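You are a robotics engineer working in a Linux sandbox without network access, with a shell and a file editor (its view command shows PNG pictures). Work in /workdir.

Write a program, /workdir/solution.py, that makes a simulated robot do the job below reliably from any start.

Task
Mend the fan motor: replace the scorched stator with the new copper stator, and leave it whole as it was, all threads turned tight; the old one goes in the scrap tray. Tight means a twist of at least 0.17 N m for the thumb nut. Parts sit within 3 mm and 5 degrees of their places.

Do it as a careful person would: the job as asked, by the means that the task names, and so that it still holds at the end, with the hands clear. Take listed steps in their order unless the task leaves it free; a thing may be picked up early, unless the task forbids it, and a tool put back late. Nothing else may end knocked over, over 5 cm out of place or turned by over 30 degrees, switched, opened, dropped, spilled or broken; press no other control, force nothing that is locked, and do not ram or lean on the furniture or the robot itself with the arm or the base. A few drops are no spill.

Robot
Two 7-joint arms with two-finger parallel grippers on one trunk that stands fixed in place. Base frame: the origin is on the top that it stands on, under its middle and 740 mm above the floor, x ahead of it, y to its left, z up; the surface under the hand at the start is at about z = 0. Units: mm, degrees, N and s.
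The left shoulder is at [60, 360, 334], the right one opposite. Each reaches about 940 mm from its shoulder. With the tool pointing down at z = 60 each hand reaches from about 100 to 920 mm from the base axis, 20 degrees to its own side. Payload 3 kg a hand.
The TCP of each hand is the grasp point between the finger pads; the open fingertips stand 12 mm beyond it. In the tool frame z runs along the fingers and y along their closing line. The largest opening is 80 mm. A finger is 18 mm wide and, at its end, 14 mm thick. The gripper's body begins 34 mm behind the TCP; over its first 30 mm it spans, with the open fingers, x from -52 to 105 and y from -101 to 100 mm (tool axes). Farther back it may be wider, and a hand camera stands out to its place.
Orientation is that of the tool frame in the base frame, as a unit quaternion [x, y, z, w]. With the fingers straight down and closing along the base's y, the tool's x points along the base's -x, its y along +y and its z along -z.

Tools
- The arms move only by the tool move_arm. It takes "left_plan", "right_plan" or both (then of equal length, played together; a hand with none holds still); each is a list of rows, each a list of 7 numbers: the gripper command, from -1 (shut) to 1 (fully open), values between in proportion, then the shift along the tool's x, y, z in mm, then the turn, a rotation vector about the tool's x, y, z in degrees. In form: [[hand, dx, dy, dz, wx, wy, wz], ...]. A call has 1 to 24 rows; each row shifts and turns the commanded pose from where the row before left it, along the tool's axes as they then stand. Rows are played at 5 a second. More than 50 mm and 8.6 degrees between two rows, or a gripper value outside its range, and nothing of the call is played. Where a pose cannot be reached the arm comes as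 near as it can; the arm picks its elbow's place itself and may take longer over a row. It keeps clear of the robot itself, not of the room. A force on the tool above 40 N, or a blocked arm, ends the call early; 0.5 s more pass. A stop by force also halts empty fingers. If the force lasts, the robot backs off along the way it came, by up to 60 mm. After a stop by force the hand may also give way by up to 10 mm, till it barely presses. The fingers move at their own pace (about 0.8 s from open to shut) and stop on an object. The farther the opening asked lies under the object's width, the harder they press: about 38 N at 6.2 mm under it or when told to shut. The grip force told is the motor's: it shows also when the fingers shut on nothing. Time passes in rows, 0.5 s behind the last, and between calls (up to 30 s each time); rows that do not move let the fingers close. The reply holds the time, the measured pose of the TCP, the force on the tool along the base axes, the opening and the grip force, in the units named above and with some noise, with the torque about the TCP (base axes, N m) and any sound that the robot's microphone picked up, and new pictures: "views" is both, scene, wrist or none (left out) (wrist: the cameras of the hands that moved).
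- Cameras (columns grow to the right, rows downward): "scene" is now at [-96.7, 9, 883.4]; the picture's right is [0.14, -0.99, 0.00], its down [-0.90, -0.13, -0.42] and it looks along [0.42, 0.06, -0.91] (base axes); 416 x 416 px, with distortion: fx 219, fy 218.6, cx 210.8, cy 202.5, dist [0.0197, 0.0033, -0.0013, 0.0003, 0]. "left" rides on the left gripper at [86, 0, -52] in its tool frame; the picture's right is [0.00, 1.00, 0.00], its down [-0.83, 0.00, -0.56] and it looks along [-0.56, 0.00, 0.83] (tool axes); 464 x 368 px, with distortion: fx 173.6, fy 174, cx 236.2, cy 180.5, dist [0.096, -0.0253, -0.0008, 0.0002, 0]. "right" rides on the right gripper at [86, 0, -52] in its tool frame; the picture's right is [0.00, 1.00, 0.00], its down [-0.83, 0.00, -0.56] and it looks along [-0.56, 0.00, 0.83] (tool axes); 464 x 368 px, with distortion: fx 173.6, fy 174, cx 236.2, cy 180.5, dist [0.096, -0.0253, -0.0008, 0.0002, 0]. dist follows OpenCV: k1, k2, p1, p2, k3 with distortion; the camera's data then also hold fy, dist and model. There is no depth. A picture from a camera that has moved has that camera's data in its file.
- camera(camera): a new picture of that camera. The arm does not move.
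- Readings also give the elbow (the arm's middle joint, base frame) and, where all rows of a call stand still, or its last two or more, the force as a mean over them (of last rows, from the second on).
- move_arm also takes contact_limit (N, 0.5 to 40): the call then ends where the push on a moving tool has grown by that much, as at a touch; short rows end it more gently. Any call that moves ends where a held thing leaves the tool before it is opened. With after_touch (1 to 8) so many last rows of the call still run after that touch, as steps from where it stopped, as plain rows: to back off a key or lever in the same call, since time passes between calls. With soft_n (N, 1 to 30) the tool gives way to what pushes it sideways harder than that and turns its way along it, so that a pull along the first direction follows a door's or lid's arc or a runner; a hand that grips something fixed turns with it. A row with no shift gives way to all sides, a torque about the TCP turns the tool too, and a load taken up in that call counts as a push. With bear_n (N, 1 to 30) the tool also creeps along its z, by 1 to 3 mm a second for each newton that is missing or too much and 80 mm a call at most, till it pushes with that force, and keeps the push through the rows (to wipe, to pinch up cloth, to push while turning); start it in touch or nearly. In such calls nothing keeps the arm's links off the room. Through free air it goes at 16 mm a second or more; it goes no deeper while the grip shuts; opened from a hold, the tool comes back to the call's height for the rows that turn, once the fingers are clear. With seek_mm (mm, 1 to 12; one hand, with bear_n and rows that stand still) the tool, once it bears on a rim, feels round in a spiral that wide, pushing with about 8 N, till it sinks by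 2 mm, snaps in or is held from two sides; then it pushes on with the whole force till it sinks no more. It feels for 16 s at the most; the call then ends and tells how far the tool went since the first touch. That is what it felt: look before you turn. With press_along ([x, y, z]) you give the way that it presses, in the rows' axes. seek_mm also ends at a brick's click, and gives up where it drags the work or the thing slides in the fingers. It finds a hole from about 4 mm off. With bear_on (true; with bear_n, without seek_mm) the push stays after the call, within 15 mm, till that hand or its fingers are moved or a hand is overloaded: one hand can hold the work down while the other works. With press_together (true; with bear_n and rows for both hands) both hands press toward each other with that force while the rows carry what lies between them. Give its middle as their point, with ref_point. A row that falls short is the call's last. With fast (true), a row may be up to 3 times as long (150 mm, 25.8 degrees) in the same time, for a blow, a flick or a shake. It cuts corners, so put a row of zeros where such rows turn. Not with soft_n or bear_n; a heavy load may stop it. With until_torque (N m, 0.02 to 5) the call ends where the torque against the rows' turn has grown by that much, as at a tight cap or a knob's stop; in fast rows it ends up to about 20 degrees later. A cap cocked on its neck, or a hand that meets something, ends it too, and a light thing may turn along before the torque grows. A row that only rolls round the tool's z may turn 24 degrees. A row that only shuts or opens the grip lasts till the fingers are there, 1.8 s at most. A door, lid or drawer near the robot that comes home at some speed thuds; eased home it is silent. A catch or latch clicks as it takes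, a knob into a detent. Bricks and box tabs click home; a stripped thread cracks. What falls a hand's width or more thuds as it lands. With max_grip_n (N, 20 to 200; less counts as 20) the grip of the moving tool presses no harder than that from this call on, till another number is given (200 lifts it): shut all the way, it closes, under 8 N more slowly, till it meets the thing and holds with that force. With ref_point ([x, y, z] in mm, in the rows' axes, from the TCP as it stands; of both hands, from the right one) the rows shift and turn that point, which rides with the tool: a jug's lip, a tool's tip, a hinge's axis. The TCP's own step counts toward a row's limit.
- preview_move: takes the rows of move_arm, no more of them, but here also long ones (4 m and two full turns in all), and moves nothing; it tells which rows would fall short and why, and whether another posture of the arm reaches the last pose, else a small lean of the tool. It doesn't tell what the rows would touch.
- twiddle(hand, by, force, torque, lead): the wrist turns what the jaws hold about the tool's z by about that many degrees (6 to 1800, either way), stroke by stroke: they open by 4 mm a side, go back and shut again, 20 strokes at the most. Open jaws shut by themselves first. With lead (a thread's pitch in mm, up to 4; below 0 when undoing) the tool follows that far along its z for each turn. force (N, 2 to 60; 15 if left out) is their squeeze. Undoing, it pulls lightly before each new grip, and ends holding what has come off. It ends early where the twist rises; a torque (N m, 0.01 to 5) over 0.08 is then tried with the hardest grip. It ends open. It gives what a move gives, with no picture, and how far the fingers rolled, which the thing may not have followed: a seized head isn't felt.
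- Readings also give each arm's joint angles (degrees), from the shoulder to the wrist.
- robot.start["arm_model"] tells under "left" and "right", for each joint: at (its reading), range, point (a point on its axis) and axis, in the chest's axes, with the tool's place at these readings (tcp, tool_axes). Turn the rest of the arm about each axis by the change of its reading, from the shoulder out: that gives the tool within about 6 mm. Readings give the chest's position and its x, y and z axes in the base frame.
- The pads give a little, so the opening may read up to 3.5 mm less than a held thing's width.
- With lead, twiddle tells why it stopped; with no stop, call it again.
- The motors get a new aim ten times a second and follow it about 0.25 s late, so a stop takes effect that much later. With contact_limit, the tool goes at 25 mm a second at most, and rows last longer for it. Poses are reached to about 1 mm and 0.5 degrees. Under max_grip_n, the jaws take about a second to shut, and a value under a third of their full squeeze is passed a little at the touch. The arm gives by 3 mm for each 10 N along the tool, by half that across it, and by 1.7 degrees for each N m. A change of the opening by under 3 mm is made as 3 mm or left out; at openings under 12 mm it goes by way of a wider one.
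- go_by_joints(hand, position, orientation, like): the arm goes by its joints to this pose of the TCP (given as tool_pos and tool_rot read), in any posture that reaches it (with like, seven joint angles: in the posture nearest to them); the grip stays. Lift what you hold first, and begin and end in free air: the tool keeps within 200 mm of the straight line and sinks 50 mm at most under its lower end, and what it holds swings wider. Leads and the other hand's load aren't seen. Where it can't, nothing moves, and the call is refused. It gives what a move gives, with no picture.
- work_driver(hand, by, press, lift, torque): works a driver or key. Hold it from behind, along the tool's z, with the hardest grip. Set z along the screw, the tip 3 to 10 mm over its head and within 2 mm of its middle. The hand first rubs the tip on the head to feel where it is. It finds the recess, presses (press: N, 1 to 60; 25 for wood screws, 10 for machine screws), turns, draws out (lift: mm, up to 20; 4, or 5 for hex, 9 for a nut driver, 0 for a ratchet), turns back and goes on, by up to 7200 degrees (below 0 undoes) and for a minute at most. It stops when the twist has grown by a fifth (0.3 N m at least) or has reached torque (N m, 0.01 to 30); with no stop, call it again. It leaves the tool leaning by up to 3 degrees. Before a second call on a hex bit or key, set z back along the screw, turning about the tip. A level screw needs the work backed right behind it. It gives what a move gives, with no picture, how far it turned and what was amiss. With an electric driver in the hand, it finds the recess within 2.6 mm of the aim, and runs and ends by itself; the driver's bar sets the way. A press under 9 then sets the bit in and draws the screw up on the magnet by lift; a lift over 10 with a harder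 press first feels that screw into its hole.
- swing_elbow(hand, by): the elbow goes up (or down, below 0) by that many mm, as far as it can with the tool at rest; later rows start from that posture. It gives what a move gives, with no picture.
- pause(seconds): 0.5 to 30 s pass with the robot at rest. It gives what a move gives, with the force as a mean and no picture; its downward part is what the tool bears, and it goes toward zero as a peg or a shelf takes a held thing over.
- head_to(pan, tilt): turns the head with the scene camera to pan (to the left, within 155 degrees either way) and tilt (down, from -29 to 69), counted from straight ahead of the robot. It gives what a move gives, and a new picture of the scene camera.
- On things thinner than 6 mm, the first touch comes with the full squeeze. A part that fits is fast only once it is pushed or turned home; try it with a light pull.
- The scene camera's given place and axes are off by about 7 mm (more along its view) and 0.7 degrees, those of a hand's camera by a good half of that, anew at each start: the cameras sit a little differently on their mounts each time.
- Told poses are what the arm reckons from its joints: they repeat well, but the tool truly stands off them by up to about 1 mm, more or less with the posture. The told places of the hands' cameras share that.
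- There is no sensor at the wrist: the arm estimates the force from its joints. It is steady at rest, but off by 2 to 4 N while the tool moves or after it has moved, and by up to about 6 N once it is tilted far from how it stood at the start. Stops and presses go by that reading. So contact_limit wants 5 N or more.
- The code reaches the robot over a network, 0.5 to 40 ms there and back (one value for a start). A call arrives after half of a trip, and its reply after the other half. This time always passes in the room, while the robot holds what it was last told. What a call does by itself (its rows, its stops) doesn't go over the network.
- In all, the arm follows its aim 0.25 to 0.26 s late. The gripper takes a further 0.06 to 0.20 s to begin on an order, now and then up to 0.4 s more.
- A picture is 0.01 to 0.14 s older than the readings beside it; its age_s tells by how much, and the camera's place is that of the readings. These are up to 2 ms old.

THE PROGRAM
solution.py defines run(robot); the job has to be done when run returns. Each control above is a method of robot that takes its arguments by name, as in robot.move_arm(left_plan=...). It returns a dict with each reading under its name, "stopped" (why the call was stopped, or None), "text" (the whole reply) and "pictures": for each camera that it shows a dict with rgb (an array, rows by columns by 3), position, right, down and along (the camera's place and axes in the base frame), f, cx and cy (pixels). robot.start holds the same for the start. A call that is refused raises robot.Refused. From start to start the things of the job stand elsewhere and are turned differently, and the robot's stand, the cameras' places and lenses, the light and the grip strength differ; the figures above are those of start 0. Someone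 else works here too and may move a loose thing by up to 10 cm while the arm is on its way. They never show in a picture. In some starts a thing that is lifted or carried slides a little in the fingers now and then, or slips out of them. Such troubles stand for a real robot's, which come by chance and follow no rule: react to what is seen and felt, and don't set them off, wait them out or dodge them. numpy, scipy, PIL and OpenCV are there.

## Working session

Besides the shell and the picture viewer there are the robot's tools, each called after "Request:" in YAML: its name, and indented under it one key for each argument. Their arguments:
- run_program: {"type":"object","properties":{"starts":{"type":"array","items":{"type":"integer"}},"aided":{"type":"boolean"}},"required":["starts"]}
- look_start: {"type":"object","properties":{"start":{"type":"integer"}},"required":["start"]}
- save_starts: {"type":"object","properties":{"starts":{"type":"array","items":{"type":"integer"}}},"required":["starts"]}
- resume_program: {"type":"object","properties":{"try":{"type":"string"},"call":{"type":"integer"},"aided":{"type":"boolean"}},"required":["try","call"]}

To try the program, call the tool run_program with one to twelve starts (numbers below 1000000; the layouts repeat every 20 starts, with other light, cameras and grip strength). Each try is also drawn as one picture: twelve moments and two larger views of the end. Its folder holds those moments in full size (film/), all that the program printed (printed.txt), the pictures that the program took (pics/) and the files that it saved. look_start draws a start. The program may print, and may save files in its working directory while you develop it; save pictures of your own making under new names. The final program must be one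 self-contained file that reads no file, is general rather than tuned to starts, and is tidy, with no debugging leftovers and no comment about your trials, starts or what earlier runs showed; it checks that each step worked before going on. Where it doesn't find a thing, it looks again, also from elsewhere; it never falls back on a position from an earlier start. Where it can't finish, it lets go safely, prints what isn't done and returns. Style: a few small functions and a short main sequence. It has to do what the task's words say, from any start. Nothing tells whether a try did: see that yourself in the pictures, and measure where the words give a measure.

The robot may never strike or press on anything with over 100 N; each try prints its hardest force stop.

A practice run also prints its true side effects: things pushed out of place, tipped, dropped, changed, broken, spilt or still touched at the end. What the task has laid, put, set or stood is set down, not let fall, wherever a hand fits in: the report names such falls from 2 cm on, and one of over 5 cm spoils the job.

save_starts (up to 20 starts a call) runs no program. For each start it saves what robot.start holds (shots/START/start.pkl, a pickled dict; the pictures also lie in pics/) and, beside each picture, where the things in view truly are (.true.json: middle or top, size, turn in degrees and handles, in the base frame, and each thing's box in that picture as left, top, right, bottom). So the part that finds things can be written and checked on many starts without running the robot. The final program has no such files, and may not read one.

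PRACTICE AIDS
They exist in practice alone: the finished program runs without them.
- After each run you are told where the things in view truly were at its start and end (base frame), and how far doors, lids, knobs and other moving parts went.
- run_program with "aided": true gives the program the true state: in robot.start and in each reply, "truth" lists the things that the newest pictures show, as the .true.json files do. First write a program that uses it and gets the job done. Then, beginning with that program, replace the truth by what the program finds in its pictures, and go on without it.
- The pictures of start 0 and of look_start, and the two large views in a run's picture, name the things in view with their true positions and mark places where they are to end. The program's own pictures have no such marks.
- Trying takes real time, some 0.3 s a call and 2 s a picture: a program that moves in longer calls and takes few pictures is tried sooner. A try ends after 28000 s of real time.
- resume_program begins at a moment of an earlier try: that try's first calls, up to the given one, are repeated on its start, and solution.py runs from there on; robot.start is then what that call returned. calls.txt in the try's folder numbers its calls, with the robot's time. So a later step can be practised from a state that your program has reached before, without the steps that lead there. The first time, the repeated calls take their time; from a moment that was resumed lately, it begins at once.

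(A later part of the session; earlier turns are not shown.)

```bash
cd /workdir && cat src/a_shapes.py src/b_vision.py
```

```text
"""Mend the fan motor: take it apart, swap its stator and put it together again.

Lengths are in mm and angles in degrees. A pose is a 4 x 4 matrix; a stance is a hand's x, y, z, yaw,
pitch and roll. A hand's own frame has z up, away from the fingertips, and its camera on the -x side.
"""
from collections import namedtuple
from functools import lru_cache

import cv2
import numpy as np
from numpy.linalg import inv, norm
from scipy.spatial.transform import Rotation


class Setback(Exception):
    """A step did not work; it may be tried again."""


# ------------------------------------------------------------------ geometry

def frame(x=0.0, y=0.0, z=0.0, yaw=0.0, pitch=0.0, roll=0.0):
    return rigid((x, y, z), Rotation.from_euler("ZYX", (yaw, pitch, roll), degrees=True).as_matrix())


def rigid(position, axes):
    pose = np.eye(4)
    pose[:3, 3], pose[:3, :3] = position, axes
    return pose


def nudge(step):
    """The pose that shifts by step[:3] and turns by the rotation vector step[3:]."""
    return rigid(step[:3], Rotation.from_rotvec(step[3:], degrees=True).as_matrix())


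def as_step(pose):
    return np.r_[pose[:3, 3], Rotation.from_matrix(pose[:3, :3]).as_rotvec(degrees=True)]


def as_stance(pose, near_yaw=0.0):
    yaw, pitch, roll = Rotation.from_matrix(pose[:3, :3]).as_euler("ZYX", degrees=True)
    return np.r_[pose[:3, 3], near_yaw + wrap(yaw - near_yaw), pitch, roll]


def apply(pose, points):
    return points @ pose[:3, :3].T + pose[:3, 3]


def spun(pose, yaw):
    """The pose turned about the vertical through its origin."""
    return rigid(pose[:3, 3], frame(yaw=yaw)[:3, :3] @ pose[:3, :3])


def raised(stance, height):
    return stance + (0, 0, height, 0, 0, 0)


def wrap(angle, period=360.0):
    return (angle + period / 2) % period - period / 2


# A shape is a tuple of upright prisms with rounded corners. A "hole" is cut out of those before it,
# and a "blunt" prism takes up room but shows no sharp edges.
Prism = namedtuple("Prism", "length width corner z0 z1 x y sort", defaults=(0.0, 0.0, "sharp"))


def disc(diameter, z0, z1, x=0.0, y=0.0, sort="sharp"):
    return Prism(diameter, diameter, diameter / 2, z0, z1, x, y, sort)


def outline(prism, spacing):
    """Points round a prism and their outward normals, seen from above."""
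    a, b, r = prism.length / 2 - prism.corner, prism.width / 2 - prism.corner, prism.corner
    n = max(int(1.6 * r / spacing), 3 if a + b == 0 else int(r > 1))
    points, normals = [], []
    for k, (sx, sy) in enumerate(((1, 1), (-1, 1), (-1, -1), (1, -1))):
        turn = (k + (np.arange(n) + 0.5) / max(n, 1)) * np.pi / 2
        arc = np.c_[np.cos(turn), np.sin(turn)]
        start, side = np.array([sx * a, sy * b]), np.array([-(sx + sy) * a, (sx - sy) * b])
        out = np.array([sx - sy, sx + sy]) / 2
        m = int(norm(side) / spacing)
        points += [start + r * arc, start + r * out + np.outer((np.arange(m) + 0.5) / max(m, 1), side)]
        normals += [arc, np.tile(out, (m, 1))]
    return np.vstack(points) + (prism.x, prism.y), np.vstack(normals)


def inside(prism, points, grown=0.0):
    dx = np.abs(points[..., 0] - prism.x) - (prism.length / 2 - prism.corner)
    dy = np.abs(points[..., 1] - prism.y) - (prism.width / 2 - prism.corner)
    within = np.maximum(dx, 0) ** 2 + np.maximum(dy, 0) ** 2 < (prism.corner + grown) ** 2
    return within & (points[..., 2] > prism.z0 - grown) & (points[..., 2] < prism.z1 + grown)


def filled(shape, points):
    solid = np.zeros(points.shape[:-1], bool)
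    for prism in shape:
        solid = solid & ~inside(prism, points, 0.2) if prism.sort == "hole" else solid | inside(prism, points, -0.2)
    return solid


@lru_cache(maxsize=None)
def skin(shape, spacing=3.5):
    """Points all over the outside of a shape."""
    points = []
    for prism in (prism for prism in shape if prism.sort != "hole"):
        rim = outline(prism, spacing)[0]
        x, y = np.meshgrid(*(np.arange(low, high, spacing) for low, high in zip(rim.min(0), rim.max(0))))
        face = np.c_[x.ravel(), y.ravel(), np.full(x.size, (prism.z0 + prism.z1) / 2)]
        face = face[inside(prism, face), :2]
        layers = [(rim, z) for z in np.linspace(prism.z0, prism.z1, 2 + int((prism.z1 - prism.z0) / 10))]
        points += [np.c_[xy, np.full(len(xy), z)] for xy, z in layers + [(face, prism.z0), (face, prism.z1)]]
    return np.vstack(points)


def edges(shape, eye, spacing):
    """Points and directions of a shape's rims, and of its sides as they stand out for an eye."""
    points, ways = [], []
    for prism in (prism for prism in shape if prism.sort != "blunt"):
        rim, normal = outline(prism, spacing)
        for z in (prism.z0, prism.z1):
            points.append(np.c_[rim, np.full(len(rim), z)])
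            ways.append(np.c_[-normal[:, 1], normal[:, 0], np.zeros(len(rim))])
        rim, ahead = outline(prism, 0.5)[0], np.array([prism.x, prism.y]) - eye[:2]
        bearing = np.arctan2((rim - eye[:2]) @ (-ahead[1], ahead[0]), (rim - eye[:2]) @ ahead)
        z = np.arange(prism.z0 + spacing / 2, prism.z1 - 1, spacing)
        if prism.sort == "sharp" and np.ptp(bearing) < 2.5:
            for k in (bearing.argmin(), bearing.argmax()):
                points.append(np.c_[np.tile(rim[k], (len(z), 1)), z])
                ways.append(np.tile((0.0, 0.0, 1.0), (len(z), 1)))
    return np.vstack(points), np.vstack(ways)


# ------------------------------------------------------------------ the things of the job

# Each shape stands on z = 0 and looks the same when turned by its period (0: it is round). A grip is
# the hand's pose on the part and the width that the jaws then read; rests are the ways it can lie.
Kind = namedtuple("Kind", "shape colour period grip width rests", defaults=(None, None, (np.eye(4),)))
STUDS = (-48.0, 48.0)
BASE = Kind((Prism(124, 92, 2, 0, 15.3), *(Prism(23, 18, 0.5, 15.3, 21, x) for x in (-44.5, 44.5)),
             Prism(66.8, 66.8, 1, 15.3, 40), Prism(57.6, 57.6, 0.5, 35, 40, sort="hole"),
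             disc(47.5, 15.3, 35, sort="hole"), disc(20, 15.3, 24), disc(9, 15.3, 24, sort="hole"),
             *(disc(10.3, 21, 88, x) for x in STUDS), *(disc(6, 88, 104, x) for x in STUDS)), "blue", 180)
STATOR = Kind((disc(47, 0, 39.5, sort="blunt"), Prism(56, 56, 5.6, 8, 31.7)), "copper", 90, frame(-10, 0, 27), 56)
ROTOR = Kind((disc(8, 0, 19), disc(30.4, 19, 43), disc(14, 43, 59, sort="blunt"), disc(44.5, 50, 51.5),
              disc(17.5, 59, 69.5), disc(8, 69.5, 106)), "brass", 0, frame(0, 0, 86), 8)
BRACKET = Kind((*(Prism(8, 19, 0.5, 0, 30, x) for x in (-29, 29)), Prism(120, 40, 8.3, 30, 36), disc(26, 36, 48.5),
                disc(10, 30, 48.5, sort="hole"), *(disc(7.6, 30, 36, x, sort="hole") for x in STUDS)),
               "pale", 180, frame(0, 0, 35.5), 40)
NUT = Kind((disc(16, 0, 5.2), disc(24, 5.2, 14.2), disc(6.2, 0, 14.2, sort="hole")), "brass", 0, frame(0, 0, 14), 23)
SCORCHED = STATOR._replace(colour="black")
BLOCK = Kind((Prism(70.2, 70.2, 3.5, 0, 20), disc(9.4, 2, 20, sort="hole")), "tan", 90)
TRAY = Kind((Prism(115, 115, 3, 0, 22), Prism(109, 109, 1, 4, 22, sort="hole")), "red", 90)
LEAFLET = Kind((Prism(304, 420, 1, -1, 0),), "cream", 360, rests=(frame(z=132.5, pitch=-60.5),))


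class Thing:
    """A thing that rests on the table, or on a host (another thing or a hand) with which it moves."""

    def __init__(self, name, kind, host=None, local=np.eye(4)):
        self.name, self.kind, self.host, self.riders = name, kind, None, []
        self.rest_on(host, local)

    def rest_on(self, host, local):
        if self.host:
            self.host.riders.remove(self)
        if host:
            host.riders.append(self)
        self.host, self.local = host, local

    @property
    def pose(self):
        return self.host.pose @ self.local if self.host else self.local

    @property
    def root(self):
        return self.host.root if isinstance(self.host, Thing) else self

    @property
    def radius(self):
        return norm(skin(self.kind.shape)[:, :2], axis=1).max()

    def members(self):
        return [self] + [member for rider in self.riders for member in rider.members()]

    def skin(self):
        return np.vstack([apply(member.pose, skin(member.kind.shape)) for member in self.members()])

    def grounded(self, pose):
        """The pose, raised or lowered till the thing rests on the table."""
        return frame(z=-apply(pose, skin(self.kind.shape))[:, 2].min()) @ pose

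    def seen_edges(self, eye, spacing):
        """The edges of this thing and its riders that an eye sees, all in this thing's frame."""
        places = {member: inv(self.pose) @ member.pose for member in self.root.members()}
        found = [(places[member], *edges(member.kind.shape, apply(inv(places[member]), eye), spacing))
                 for member in self.members()]
        points = np.vstack([apply(place, points) for place, points, _ in found])
        ways = np.vstack([ways @ place[:3, :3].T for place, _, ways in found])
        for steps in (np.r_[1.0, 2.0, 4.0], np.r_[3.0, 5:12, 12:100:2.5]):
            sight = (eye - points) / norm(eye - points, axis=1, keepdims=True)
            rays = points[:, None] + sight[:, None] * steps[:, None]
            hidden = [filled(member.kind.shape, apply(inv(place), rays)).any(1) for member, place in places.items()]
            points, ways = points[~np.any(hidden, axis=0)], ways[~np.any(hidden, axis=0)]
        return points, ways


# ------------------------------------------------------------------ seeing

Sighting = namedtuple("Sighting", "view points pixels normals weights")
STANDING = (20, 20, 0.7, 0.01, 0.01, 20)  # how far a thing on the table may be off: shifts, then turns
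LOOSE = (20, 20, 6, 1, 1, 20)
MOUNT = (3, 3, 6, 0.5, 0.5, 0.5)
FIXED = (1e-4,) * 6
CELL = 4.0
TABLE = np.moveaxis(np.mgrid[-80:720:CELL, -700:700:CELL, :1], 0, -1)[:, :, 0]
# The least and the most hue, saturation and brightness, with the table taken as a grey of brightness 1.
COLOURS = {"blue": ((190, 0.17, 0.3), (225, 1, 2)), "brass": ((36, 0.33, 0.3), (60, 1, 4)),
           "copper": ((5, 0.17, 0.3), (27, 1, 4)), "tan": ((27, 0.28, 0.7), (44, 0.65, 4)),
           "red": ((-15, 0.4, 0.5), (5, 1, 4)), "pale": ((-60, 0, 1.2), (300, 0.2, 9)),
           "cream": ((25, 0.06, 0.85), (75, 0.25, 9)), "black": ((-60, 0, 0), (300, 1, 0.5))}


def sample(image, pixels, how=cv2.INTER_LINEAR):
    flat = pixels.reshape(-1, 2).astype(np.float32)
    values = cv2.remap(image, np.resize(flat, (len(flat) // 1024 + 1, 1024, 2)), None, how)
    return values.reshape(-1, *image.shape[2:])[:len(flat)].reshape(*pixels.shape[:-1], *image.shape[2:])


class View:
    """A picture with its camera; mount is how the camera truly sits, seen from where it is said to be."""

    def __init__(self, picture, mount=np.eye(4)):
        self.rgb = cv2.GaussianBlur(picture["rgb"].astype(np.float32), (0, 0), 0.6)
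        self.told = rigid(picture["position"], np.c_[picture["right"], picture["down"], picture["along"]])
        self.mount = mount
        self.focal = np.array([picture["f"], picture.get("fy", picture["f"])])
        self.middle = np.array([picture["cx"], picture["cy"]])
        self.dist = picture.get("dist", np.zeros(5))
        self.free = np.pad(np.ones(np.subtract(self.rgb.shape[:2], 8), np.uint8), 4)
        r, g, b = np.moveaxis(self.rgb, 2, 0)
        tones = np.dstack([(r + g + b) / 3, r - b, (r + b) / 2 - g])
        level = cv2.GaussianBlur(tones[..., 0], (0, 0), 4)[..., None] + 25
        self.du, self.dv = (cv2.Scharr(tones, -1, k, 1 - k) / 32 / level for k in (1, 0))
        uu, vv, uv = (self.du ** 2).sum(2), (self.dv ** 2).sum(2), (self.du * self.dv).sum(2)
        self.faint = max(0.015 ** 2, 4 * np.median(uu + vv))
        self.grain = np.dstack([uu - vv, 2 * uv]) / (uu + vv + self.faint)[..., None]

    @property
    def eye(self):
        return (self.told @ self.mount)[:3, 3]

    def project(self, points, mount_step=np.zeros(6)):
        seen = apply(inv(self.told @ self.mount @ nudge(mount_step)), points)
        x, y = np.moveaxis(seen[..., :2] / np.maximum(seen[..., 2:], 1.0), -1, 0)
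        k1, k2, p1, p2, k3 = self.dist
        rr = np.minimum(x * x + y * y, 3.0)
        scale = 1 + rr * (k1 + rr * (k2 + rr * k3))
        u = x * scale + 2 * p1 * x * y + p2 * (rr + 2 * x * x)
        v = y * scale + 2 * p2 * x * y + p1 * (rr + 2 * y * y)
        return np.clip(np.stack([u, v], -1) * self.focal + self.middle, -9999, 9999)

    def hide(self, shape, pose, margin=2):
        for prism in (prism for prism in shape if prism.sort != "hole"):
            rim = outline(prism, 5.0)[0]
            corners = np.vstack([np.c_[rim, np.full(len(rim), z)] for z in (prism.z0, prism.z1)])
            hull = cv2.convexHull(np.round(self.project(apply(pose, corners))).astype(np.int32))
            cv2.fillConvexPoly(self.free, hull, 0)
            cv2.polylines(self.free, [hull], True, 0, 2 * margin + 1)

    def hide_thing(self, thing, margin=2):
        for member in thing.members():
            self.hide(member.kind.shape, member.pose, margin)

    def from_above(self, height):
        """The colours (hue, saturation, brightness) that lie over the table's cells, and which are seen."""
        pixels = self.project(TABLE + (0, 0, height))
        rgb, seen = sample(self.rgb, pixels), sample(self.free, pixels, cv2.INTER_NEAREST) > 0
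        middle = seen & (norm(TABLE - (260, 0, 0), axis=-1) < 330)
        tint = np.median(rgb[middle], axis=0) if middle.any() else np.float32(100)
        colours = cv2.cvtColor(rgb / tint, cv2.COLOR_RGB2HSV)
        colours[..., 0] = wrap(colours[..., 0] - 120) + 120
        return colours, seen

    def pixel_size(self, pose):
        return norm(self.eye - pose[:3, 3]) / self.focal[0]

    def expect(self, thing, pose, spacing):
        """A thing's edge points (in its own frame), their pixels, and the edges' normals in the picture."""
        points, ways = thing.seen_edges(apply(inv(pose), self.eye), max(2.0, spacing * self.pixel_size(pose)))
        pixels = self.project(apply(pose, points))
        along = self.project(apply(pose, points + 0.1 * ways)) - pixels
        return points, pixels, along[:, ::-1] * (1, -1) / np.maximum(norm(along, axis=1, keepdims=True), 1e-9)

    def agreement(self, pixels, normals):
        """From 0 to 1: how well the picture has edges that run as expected."""
        doubled = np.c_[normals[:, 0] ** 2 - normals[:, 1] ** 2, 2 * normals[:, 0] * normals[:, 1]]
        free = sample(self.free, pixels, cv2.INTER_NEAREST)
        total = ((sample(self.grain, pixels) * doubled).sum(-1) * free).sum(-1)
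        return total / np.maximum(free.sum(-1), max(0.4 * len(normals), 1))

    def sighting(self, thing, pose, reach):
        """For each edge point, the best edge in the picture within reach pixels."""
        points, pixels, normals = self.expect(thing, pose, 2.0)
        steps = np.arange(-reach - 0.5, reach + 0.6, 0.5)
        line = pixels[:, None] + steps[:, None] * normals[:, None]
        slopes = [sample(slope, line, cv2.INTER_CUBIC) for slope in (self.du, self.dv)]
        strength = norm(slopes[0] * normals[:, None, :1] + slopes[1] * normals[:, None, 1:], axis=-1)
        peak = (strength[:, 1:-1] >= strength[:, :-2]) & (strength[:, 1:-1] > strength[:, 2:])
        best = 1 + (peak * np.sqrt(strength[:, 1:-1]) * np.exp(-0.5 * (steps[1:-1] / reach) ** 2)).argmax(1)
        before, top, after = (strength[np.arange(len(best)), best + k] for k in (-1, 0, 1))
        shift = steps[best] + np.clip(0.25 * (after - before) / np.maximum(2 * top - before - after, 1e-9), -1, 1)
        weights = peak.any(1) * top ** 2 / (top ** 2 + 0.04 ** 2) * sample(self.free, pixels, cv2.INTER_NEAREST)
        return Sighting(self, points, pixels + shift[:, None] * normals, normals, weights * 40 / max(weights.sum(), 40))


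def solve(sightings, pose, pivot, slack, mount_slack=FIXED, tolerance=0.4):
    """The pose, moved about a pivot, and the step of the camera's mount that explain the sightings best."""
    def moved(steps):
        return pivot @ nudge(steps[:6]) @ inv(pivot) @ pose

    def misses(steps):
        return np.concatenate([((s.view.project(apply(moved(steps), s.points), steps[6:]) - s.pixels)
                                * s.normals).sum(1) for s in sightings])

    steps, prior = np.zeros(12), (0.4 / np.r_[slack, mount_slack]) ** 2
    miss = misses(steps)
    slope = np.array([misses(0.01 * unit) - miss for unit in np.eye(12)]).T / 0.01
    for width in tolerance * np.array([30, 10, 3, 1.5, 1, 1, 1]):
        weights = np.concatenate([s.weights for s in sightings]) / (1 + (miss / width) ** 2)
        weighed = slope.T * weights
        steps = steps - np.linalg.solve(weighed @ slope + np.diag(prior), weighed @ miss + prior * steps)
        miss = misses(steps)
    return moved(steps), steps[6:]


def refine(view, thing, start, slack=STANDING, pivot=None):
    """The pose near start at which a thing's edges fit the picture, and how well they fit."""
    pivot, pose = frame(*start[:3, 3]) if pivot is None else pivot, start
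    for reach in (3.0, 2.0, 1.2):
        pose = solve([view.sighting(thing, pose, reach)], start, pivot, slack, tolerance=0.3 * reach)[0]
    return pose, view.agreement(*view.expect(thing, pose, 2.0)[1:])


def search(view, thing, guess, reach, spread):
    """The pose that fits best within reach (along x, y and z) of the guess and a spread of yaw to either side."""
    step = 1.5 * view.pixel_size(guess)
    shifts = step * np.mgrid[tuple(slice(-int(far / step), int(far / step) + 1) for far in reach)].reshape(3, -1).T
    yaw_step = np.degrees(1.5 * step / thing.radius)
    count, best = int(spread / yaw_step + 0.5), (-1.0, guess)
    for yaw in yaw_step * np.arange(-count, count + 1):
        pose = spun(guess, yaw)
        points, _, normals = view.expect(thing, pose, 4.0)
        scores = view.agreement(view.project(apply(pose, points) + shifts[:, None]), normals)
        if scores.max() > best[0]:
            best = scores.max(), frame(*shifts[scores.argmax()]) @ pose
    return best[1]


def kernel(radius):
    return cv2.getStructuringElement(cv2.MORPH_ELLIPSE, (2 * int(radius / CELL + 0.5) + 1,) * 2)


def patches(view, thing):
    """The middles of the patches that have a thing's colour and about its size."""
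    top = apply(thing.kind.rests[0], skin(thing.kind.shape))[:, 2].max()
    colours, seen = view.from_above(20.0 if thing.kind is BASE else top / 2)
    mask = cv2.inRange(colours, *np.float64(COLOURS[thing.kind.colour])) & seen
    mask = cv2.morphologyEx(mask, cv2.MORPH_CLOSE, kernel(min(0.4 * thing.radius, 25)))
    _, _, stats, middles = cv2.connectedComponentsWithStats(mask)
    share = stats[:, cv2.CC_STAT_AREA] * CELL ** 2 / thing.radius ** 2
    return [TABLE[0, 0] + (CELL * row, CELL * column, 0)
            for (column, row), size in zip(middles[1:], share[1:]) if 0.12 < size < 9]


def detect(view, thing, near):
    """The poses on the table in which a picture may show a thing, and how well each fits; the likeliest first."""
    colours, seen = view.from_above(10.0)
    reach, found = 8 + min(0.6 * thing.radius, 70), []
    for middle in sorted(patches(view, thing), key=lambda middle: norm(middle[:2] - near))[:6]:
        for rest in thing.kind.rests:
            spread = 40 if thing.kind is LEAFLET else thing.kind.period / 2 if rest is thing.kind.rests[0] else 180
            pose, fit = refine(view, thing, search(view, thing, frame(*middle) @ rest, (reach, reach, 0), spread))
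            around = np.abs(norm(TABLE[..., :2] - pose[:2, 3], axis=-1) - thing.radius - 25) < 12
            crowded = (seen & (colours[..., 1] > 0.3))[around].mean() if around.any() else 1.0
            found.append((fit - crowded - norm(pose[:2, 3] - near) / 1500, pose, fit))
    return [(pose, fit) for _, pose, fit in sorted(found, key=lambda entry: -entry[0])]
```

```bash
cd /workdir && cat src/c_hand.py src/d_bench.py
```

```text
# ------------------------------------------------------------------ the hands

TURN_OVER = np.diag([-1.0, 1.0, -1.0, 1.0])  # from a hand's frame to the robot's tool frame, and back
PALM = (Prism(62, 202, 15, 34, 110), Prism(24, 70, 2, 44, 110, 40), Prism(76, 50, 3, 34, 80, -67))
PALM_ROW = 318  # from this row on, a hand's picture shows its own body
NEAREST, FARTHEST = 295.0, 810.0  # where an upright hand works well, counted from its shoulder
ROLL = 145.0  # how far a wrist may roll to either side
TOUCH = 7.0


def fingers(opening):
    half = round(opening / 2)
    return tuple(prism for side in (-1, 1) for prism in (Prism(18, 15, 1, -12, 6, 0, side * (half + 7.5)),
                                                         Prism(22, 28, 1, 6, 34, 0, side * (half + 19))))


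class Hand:
    """One arm: where it is, what it holds, and its plain moves."""

    def __init__(self, robot, side):
        self.robot, self.side, self.sign = robot, side, 1 if side == "left" else -1
        self.shoulder = np.array([60.0, 360.0 * self.sign])
        self.riders, self.mount, self.calibrated, self.seen = [], np.eye(4), False, None
        self.read(robot.start)
        self.aim, self.jaws = self.stance, 80.0

    def read(self, reply):
        self.joints, self.opening = reply[self.side + "_joint angles"], reply[self.side + "_opening"]
        self.force = np.array(reply[self.side + "_contact_force"])
        axes = Rotation.from_quat(reply[self.side + "_tool_rot"]).as_matrix()
        self.pose = rigid(reply[self.side + "_tool_pos"], axes) @ TURN_OVER
        self.stance = as_stance(self.pose, self.bearing(self.pose[:3, 3]) + self.sign * self.joints[6])
        return reply

    def bearing(self, place):
        return np.degrees(np.arctan2(place[1] - self.shoulder[1], place[0] - self.shoulder[0]))

    def easy_yaw(self, place):
        """The yaw at which the wrist is in the middle of its range."""
        return self.bearing(place) - 45 * self.sign

    def ease(self, places):
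        """How far places lie inside the hand's working range (below 0: outside)."""
        distance = norm(places[..., :2] - self.shoulder, axis=-1)
        return np.minimum(distance - NEAREST, FARTHEST - distance)

    def skin(self, opening):
        held = [apply(part.local, skin(part.kind.shape)) for part in self.riders]
        return np.vstack([skin(PALM, 6.0), skin(fingers(opening)), *held])

    def play(self, rows, aim, **options):
        """Plays rows that end at aim, and makes sure that what was held is still there."""
        plan = [[self.jaws / 40 - 1, *map(float, row)] for row in rows]
        reply = self.read(self.robot.move_arm(**{self.side + "_plan": plan}, **options))
        if reply["stopped"] or "bear_n" in options or np.abs(self.stance - aim).max() > 5:
            self.aim = self.stance
        else:  # the arm sticks a little about its aim, so a reading in free air counts only in part
            self.aim = aim + 0.25 * (self.stance - aim) * bool(self.jaws or self.riders)
        for part in self.riders:
            if self.jaws == 0 and self.opening < part.kind.width - 4.5:
                part.rest_on(None, part.grounded(part.pose))
                raise Setback(f"the {part.name} slipped out of the fingers")
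        return reply

    def go(self, *stances, step=45.0, **options):
        """Goes straight from stance to stance; tells whether a touch or twist that was asked for ended it."""
        path = [self.aim]
        for stance in stances:
            change = stance - path[-1]
            only_rolls = norm(change[:3]) < 3 and np.abs(change[4:]).max() < 1
            count = int(max(norm(change[:3]) / step, norm(change[3:]) / (24 if only_rolls else 8))) + 1
            path += list(np.linspace(path[-1], stance, count + 1)[1:])
        poses = [frame(*stance) @ TURN_OVER for stance in path]
        rows = [as_step(inv(before) @ after) for before, after in zip(poses, poses[1:])]
        for first in range(0, len(rows), 24):
            stopped = self.play(rows[first:first + 24], path[min(first + 24, len(rows))], **options)["stopped"]
            if stopped and ("contact_limit" in options or "until_torque" in options):
                return True
            if stopped:
                raise Setback(f"the {self.side} hand was stopped: {stopped}")
        if np.abs(self.stance - path[-1]).max() > 5 and "bear_n" not in options:
            raise Setback(f"the {self.side} hand fell short of {path[-1].round()}")
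        return False

    def feel(self, stance, step=2.0):
        """Goes gently towards a stance; tells whether something is in the way, felt twice over."""
        return all(self.go(stance, step=step, contact_limit=TOUCH) for _ in range(2))

    def grip(self, opening, **options):
        if opening != self.jaws:
            self.jaws = opening
            self.play([np.zeros(6)], self.aim, **options)

    def view(self):
        """A new picture of the hand's camera, with the hand's own parts masked."""
        view = View(self.play([np.zeros(6)], self.aim, views="wrist")["pictures"][self.side], self.mount)
        view.free[PALM_ROW:] = 0
        view.hide(fingers(self.opening), self.pose, 1)
        return view

    def plain_posture(self, stance):
        """The joint angles for an upright stance with the elbow straight above the forearm."""
        out, up = norm(stance[:2] - self.shoulder) - 88, stance[2] - 127
        upper, fore, span = 326.6, 392.8, np.clip(np.hypot(out, up), 213, 715)
        lean = np.degrees(np.arctan2(out, up) - np.arccos((upper ** 2 + span ** 2 - fore ** 2) / (2 * upper * span)))
        bend = np.degrees(np.arccos((span ** 2 - upper ** 2 - fore ** 2) / (2 * upper * fore)))
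        bearing = self.bearing(stance)
        return np.array([-self.sign * bearing, lean - 14.6, 0, bend + 26.7, 0, 167.9 - lean - bend,
                         self.sign * (stance[3] - bearing)])

    @property
    def twist(self):
        """How far the arm is from its plain posture; far from it, the force readings are poor."""
        return max(abs(self.joints[2]), abs(self.joints[4]))

    def swing(self, stance):
        """Goes to a stance high in free air; by the joints and into the plain posture, if there is a way."""
        orientation = Rotation.from_matrix((frame(*stance) @ TURN_OVER)[:3, :3]).as_quat().tolist()
        try:
            self.read(self.robot.go_by_joints(hand=self.side, position=stance[:3].tolist(), orientation=orientation,
                                              like=self.plain_posture(stance).tolist()))
            self.aim = self.stance
        except self.robot.Refused:
            self.go(stance)


# ------------------------------------------------------------------ the bench: what is where, and the ways round it

MIDDLE = np.array([270.0, 0.0])
MAST = (disc(104, 0, 52), Prism(140, 48, 5, 0, 107), Prism(100, 40, 10, 0, 900, -46))  # it turns with the head
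SHOULDERS = (disc(170, 0, 900, 60, 360), disc(170, 0, 900, 60, -360))
HEAD_POSES = ((0, 65), (35, 62), (-35, 62))
SEEN = 0.33  # the least agreement of edges at which a thing counts as seen


def cells(points):
    index = np.round((points[..., :2] - TABLE[0, 0, :2]) / CELL).astype(int)
    return tuple(np.moveaxis(np.clip(index, 0, np.subtract(TABLE.shape[:2], 1)), -1, 0))


class Bench:
    def __init__(self, robot):
        self.robot, self.hands = robot, [Hand(robot, "right"), Hand(robot, "left")]
        self.leaflet, self.tray = Thing("leaflet", LEAFLET), Thing("scrap tray", TRAY)
        self.motor, self.block = Thing("motor", BASE), Thing("rotor block", BLOCK)
        self.new = Thing("new stator", STATOR)
        self.old = Thing("scorched stator", SCORCHED, self.motor, frame(z=27))
        self.rotor = Thing("rotor", ROTOR, self.motor, frame(z=18))
        self.bracket = Thing("bracket", BRACKET, self.motor, frame(z=58.3))
        self.nuts = [Thing("thumb nut", NUT, self.motor, frame(x, 0, 94.2)) for x in STUDS]
        self.things = [self.leaflet, self.tray, self.motor, self.block, self.new, self.old, self.rotor,
                       self.bracket, *self.nuts]
        self.clutter, self.pan = np.zeros(TABLE.shape[:2], np.float32), 0

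    @property
    def hand(self):
        """The hand that does the work at the motor."""
        return self.hands[0]

    def standing(self, but=None):
        return [thing for thing in self.things if not thing.host and thing is not but]

    def heights(self, but=None):
        """How high things reach over each of the table's cells."""
        robot = [apply(frame(yaw=self.pan), skin(MAST)), skin(SHOULDERS)]
        points = np.vstack([thing.skin() for thing in self.standing(but)] + robot)
        heights = self.clutter.copy()
        np.maximum.at(heights, cells(points), points[:, 2])
        return heights

    def view(self, hand, thing):
        """A hand's picture in which all that may stand before a thing is masked."""
        view = hand.view()
        for other in self.standing(thing) + hand.riders:
            if other is not thing and norm(other.pose[:2, 3] - view.eye[:2]) < norm(thing.pose[:2, 3] - view.eye[:2]):
                view.hide_thing(other)
            elif other is not thing and other in hand.riders:
                view.hide_thing(other)
        return view


def headroom(heights, points, stances):
    """How far a hand's points stay above the heights, at the worst of the stances."""
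    placed = np.vstack([apply(frame(*stance), points) for stance in stances])
    return (placed[:, 2] - heights[cells(placed)]).min()


def clearances(bench, hand, stances, opening, but):
    """How much room a hand has to all sides at each of the stances."""
    heights, points, room = bench.heights(but), hand.skin(opening), np.zeros(len(stances))
    for margin in (4, 8, 16, 24, 36):
        widened = cv2.dilate(heights, kernel(margin))
        widened[widened < 1] = -5
        room[[headroom(widened, points, [stance]) > 0 for stance in stances]] = margin
    return room


def choose(bench, hand, poses, opening, but):
    """Of the hand's poses that would do, the index and stance of the one with most room and least turning."""
    stances = [as_stance(pose, hand.easy_yaw(pose[:3, 3])) for pose in poses]
    rolls = np.array([abs(stance[3] - hand.easy_yaw(stance)) for stance in stances])
    turns = np.array([abs(stance[3] - hand.aim[3]) for stance in stances])
    room = clearances(bench, hand, stances, opening, but)
    merit = np.where((room > 0) & (rolls < ROLL), room - 0.02 * turns - 0.1 * np.maximum(rolls - 90, 0), -np.inf)
    if merit.max() == -np.inf:
        raise Setback(f"the {hand.side} hand has no room at {stances[0][:2].round()}")
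    return merit.argmax(), stances[merit.argmax()]


def travel(bench, hand, goal):
    """Rises, crosses as low as the things on the way allow, and comes down to the goal."""
    if hand.aim[2] > 450:
        hand.swing(np.r_[MIDDLE, 400.0, hand.easy_yaw(MIDDLE), 0, 0])
    heights, points = cv2.dilate(bench.heights(), kernel(12)), hand.skin(hand.jaws or hand.opening)
    ends = np.array([hand.aim, goal])
    ends[:, 2] = ends[:, 2].max()
    ways = []
    for bend in (0, 70, 140):
        corners = np.array([ends[0], ends.mean(0) + (bend, 0, 0, 0, 0, 0), ends[1]])
        count = 2 + int(np.abs(ends[1] - ends[0]).max() / 20 + bend / 10)
        way = np.vstack([np.linspace(corners[0], corners[1], count), np.linspace(corners[1], corners[2], count)])
        lift = max(0.0, 10 - headroom(heights, points, way))
        cramped = hand.ease(way).min() < min(hand.ease(ends).min(), 0) - 5
        ways.append((lift + 0.3 * bend + 200 * cramped, raised(corners, lift)))
    corners = min(ways, key=lambda way: way[0])[1]
    if corners[0, 2] > 450:
        raise Setback(f"the {hand.side} hand has no free way to {goal[:2].round()}")
    hand.go(corners[0], step=20.0)
    hand.go(*corners[1:], goal, step=35.0)
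    if hand.twist > (55 if hand.riders else 25):
        hand.go(np.r_[goal[:2], max(corners[2, 2], 210.0), goal[3:]], step=35.0)
        hand.swing(hand.aim)
        hand.go(goal, step=35.0)


def park(hand):
    """Draws a hand up and out to its own side, clear of the work and of the head's view."""
    rest = np.array([360.0, 520.0 * hand.sign, 540.0, 0, 0, 0])
    rest[3] = hand.easy_yaw(rest)
    if norm(hand.aim[:3] - rest[:3]) > 20:
        hand.go(np.r_[hand.aim[:2], max(hand.aim[2], 380.0), hand.aim[3:]])
        hand.go(rest)


def free_spot(bench, part, hands):
    """A place on the table, with room all round, that the hands reach."""
    heights = bench.heights(part)
    low, high = (CELL * cv2.distanceTransform(np.uint8(heights < top), cv2.DIST_L2, 5) for top in (1, 45))
    ease = np.min([hand.ease(TABLE) for hand in hands], axis=0)
    merit = (3 * np.minimum(low - part.radius, 40) + 1.5 * np.minimum(high, 120) + np.minimum(6 * ease, np.minimum(ease / 2 + 20, 70))
             - 0.25 * norm(TABLE[..., :2] - bench.motor.pose[:2, 3], axis=-1))
    merit[(TABLE[..., 0] < 90) | (TABLE[..., 0] > 500)] = -np.inf
    return frame(*TABLE[np.unravel_index(merit.argmax(), merit.shape)])


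# ------------------------------------------------------------------ finding things

def head_view(bench, pan, tilt):
    bench.pan = pan
    return View(bench.robot.head_to(pan=pan, tilt=tilt)["pictures"]["scene"])


def face_away(bench):
    """Turns the head so that the plate at the mast's foot points away from the motor."""
    head_view(bench, -45 if bench.motor.pose[1, 3] > 0 else 45, 62)


def survey(bench):
    """Finds the things on the table with the head's camera, and notes what else stands there."""
    for hand in bench.hands:
        park(hand)
    missing = bench.standing()
    for pan, tilt in HEAD_POSES:
        view = head_view(bench, pan, tilt)
        for thing in bench.standing():
            found = [pose for pose, fit in detect(view, thing, MIDDLE) if fit > SEEN] if thing in missing else []
            if found:
                thing.local = found[0]
                missing.remove(thing)
            if thing not in missing:
                view.hide_thing(thing)
        if not missing:
            colours, seen = view.from_above(20.0)
            clutter = cv2.morphologyEx(np.uint8(seen & (colours[..., 1] > 0.35)), cv2.MORPH_OPEN, kernel(4))
            bench.clutter = np.float32(40) * clutter
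            bench.hands.sort(key=lambda hand: -min(hand.ease(t.pose[:3, 3]) for t in (bench.motor, bench.block)))
            return face_away(bench)
    raise Setback("I do not see the " + " or the ".join(thing.name for thing in missing))


def spot(view, thing, slack=STANDING):
    """Looks for a thing where it was and then round there; tells whether it was seen."""
    found = []
    for reach, spread in ((6, 2), (40, 16)):
        guess = search(view, thing, thing.grounded(thing.pose), (reach, reach, 0), spread * bool(thing.kind.period))
        found.append(refine(view, thing, guess, slack))
        if found[-1][1] > 0.5 and norm((found[-1][0] - thing.pose)[:2, 3]) < 4:
            break
    pose, fit = max(found, key=lambda entry: entry[1])
    if fit > SEEN:
        thing.local = pose
    return fit > SEEN


def overlooks(bench, hand, thing, wishes):
    """Those stances above a thing (a roll from the easy yaw, and a shift in the hand's frame) that have room."""
    place = np.r_[thing.pose[:2, 3], max(thing.skin()[:, 2].max(), 90.0)]
    stances = [as_stance(frame(*place, hand.easy_yaw(place) + roll) @ frame(*shift), hand.easy_yaw(place))
               for roll, *shift in wishes]
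    room = clearances(bench, hand, stances, hand.opening, None)
    return [stance for stance, margin in zip(stances, room) if margin >= 8 and hand.ease(stance) > -30]


def calibrate(bench, hand, thing):
    """Learns how a hand's camera truly sits, from pictures of one thing taken from several sides."""
    wishes = ((-120, 0, 0, 50), (-60, 0, -50, 70), (0, 60, 0, 45), (60, 0, 50, 70), (120, 0, 0, 50))
    views, sightings = [], []
    for stance in overlooks(bench, hand, thing, wishes):
        travel(bench, hand, stance)
        view = bench.view(hand, thing)
        if spot(view, thing, LOOSE):
            views.append(view)
            sightings.append(view.sighting(thing, thing.pose, 1.2))
            thing.local = thing.grounded(frame(*as_stance(thing.pose)[:4]))
    if len(views) < 3:
        raise Setback(f"the {hand.side} hand's camera does not show the {thing.name} well")
    for _ in range(2):
        start = thing.grounded(thing.pose)
        thing.local, step = solve(sightings, start, frame(*start[:3, 3]), STANDING, MOUNT)
        hand.mount = hand.mount @ nudge(step)
        for view in views:
            view.mount = hand.mount
        sightings = [view.sighting(thing, refine(view, thing, thing.pose, LOOSE)[0], 1.2) for view in views]
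    hand.calibrated = True


def hunt(bench, hand, thing):
    """Looks for a thing that is not where it was: from above with the hand, then with the head."""
    near = thing.pose[:2, 3]
    for stance in overlooks(bench, hand, thing, ((0, 40, 0, 110), (-100, 40, 0, 110), (100, 40, 0, 110))):
        travel(bench, hand, stance)
        if pick_out(bench, bench.view(hand, thing), thing, near):
            return
    park(hand)
    found = any(pick_out(bench, head_view(bench, *pose), thing, near) for pose in HEAD_POSES)
    face_away(bench)
    if not found:
        raise Setback(f"I do not find the {thing.name}")


def pick_out(bench, view, thing, near):
    for other in bench.standing(thing):
        view.hide_thing(other, 0)
    found = [pose for pose, fit in detect(view, thing, near) if fit > SEEN + 0.1]
    if found:
        thing.local = found[0]
    return bool(found)


def look_at(bench, hand, thing):
    """Looks at a thing from where the hand is; tells whether it is still about where it was taken to be."""
    before = thing.pose
    if not spot(bench.view(hand, thing), thing):
        hand.feel(raised(hand.aim, 20), step=5.0)
        hunt(bench, hand, thing)
        return False
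    change = as_step(inv(before) @ thing.pose)
    return norm(change[:3]) < 6 and norm(change[3:]) < 5
```

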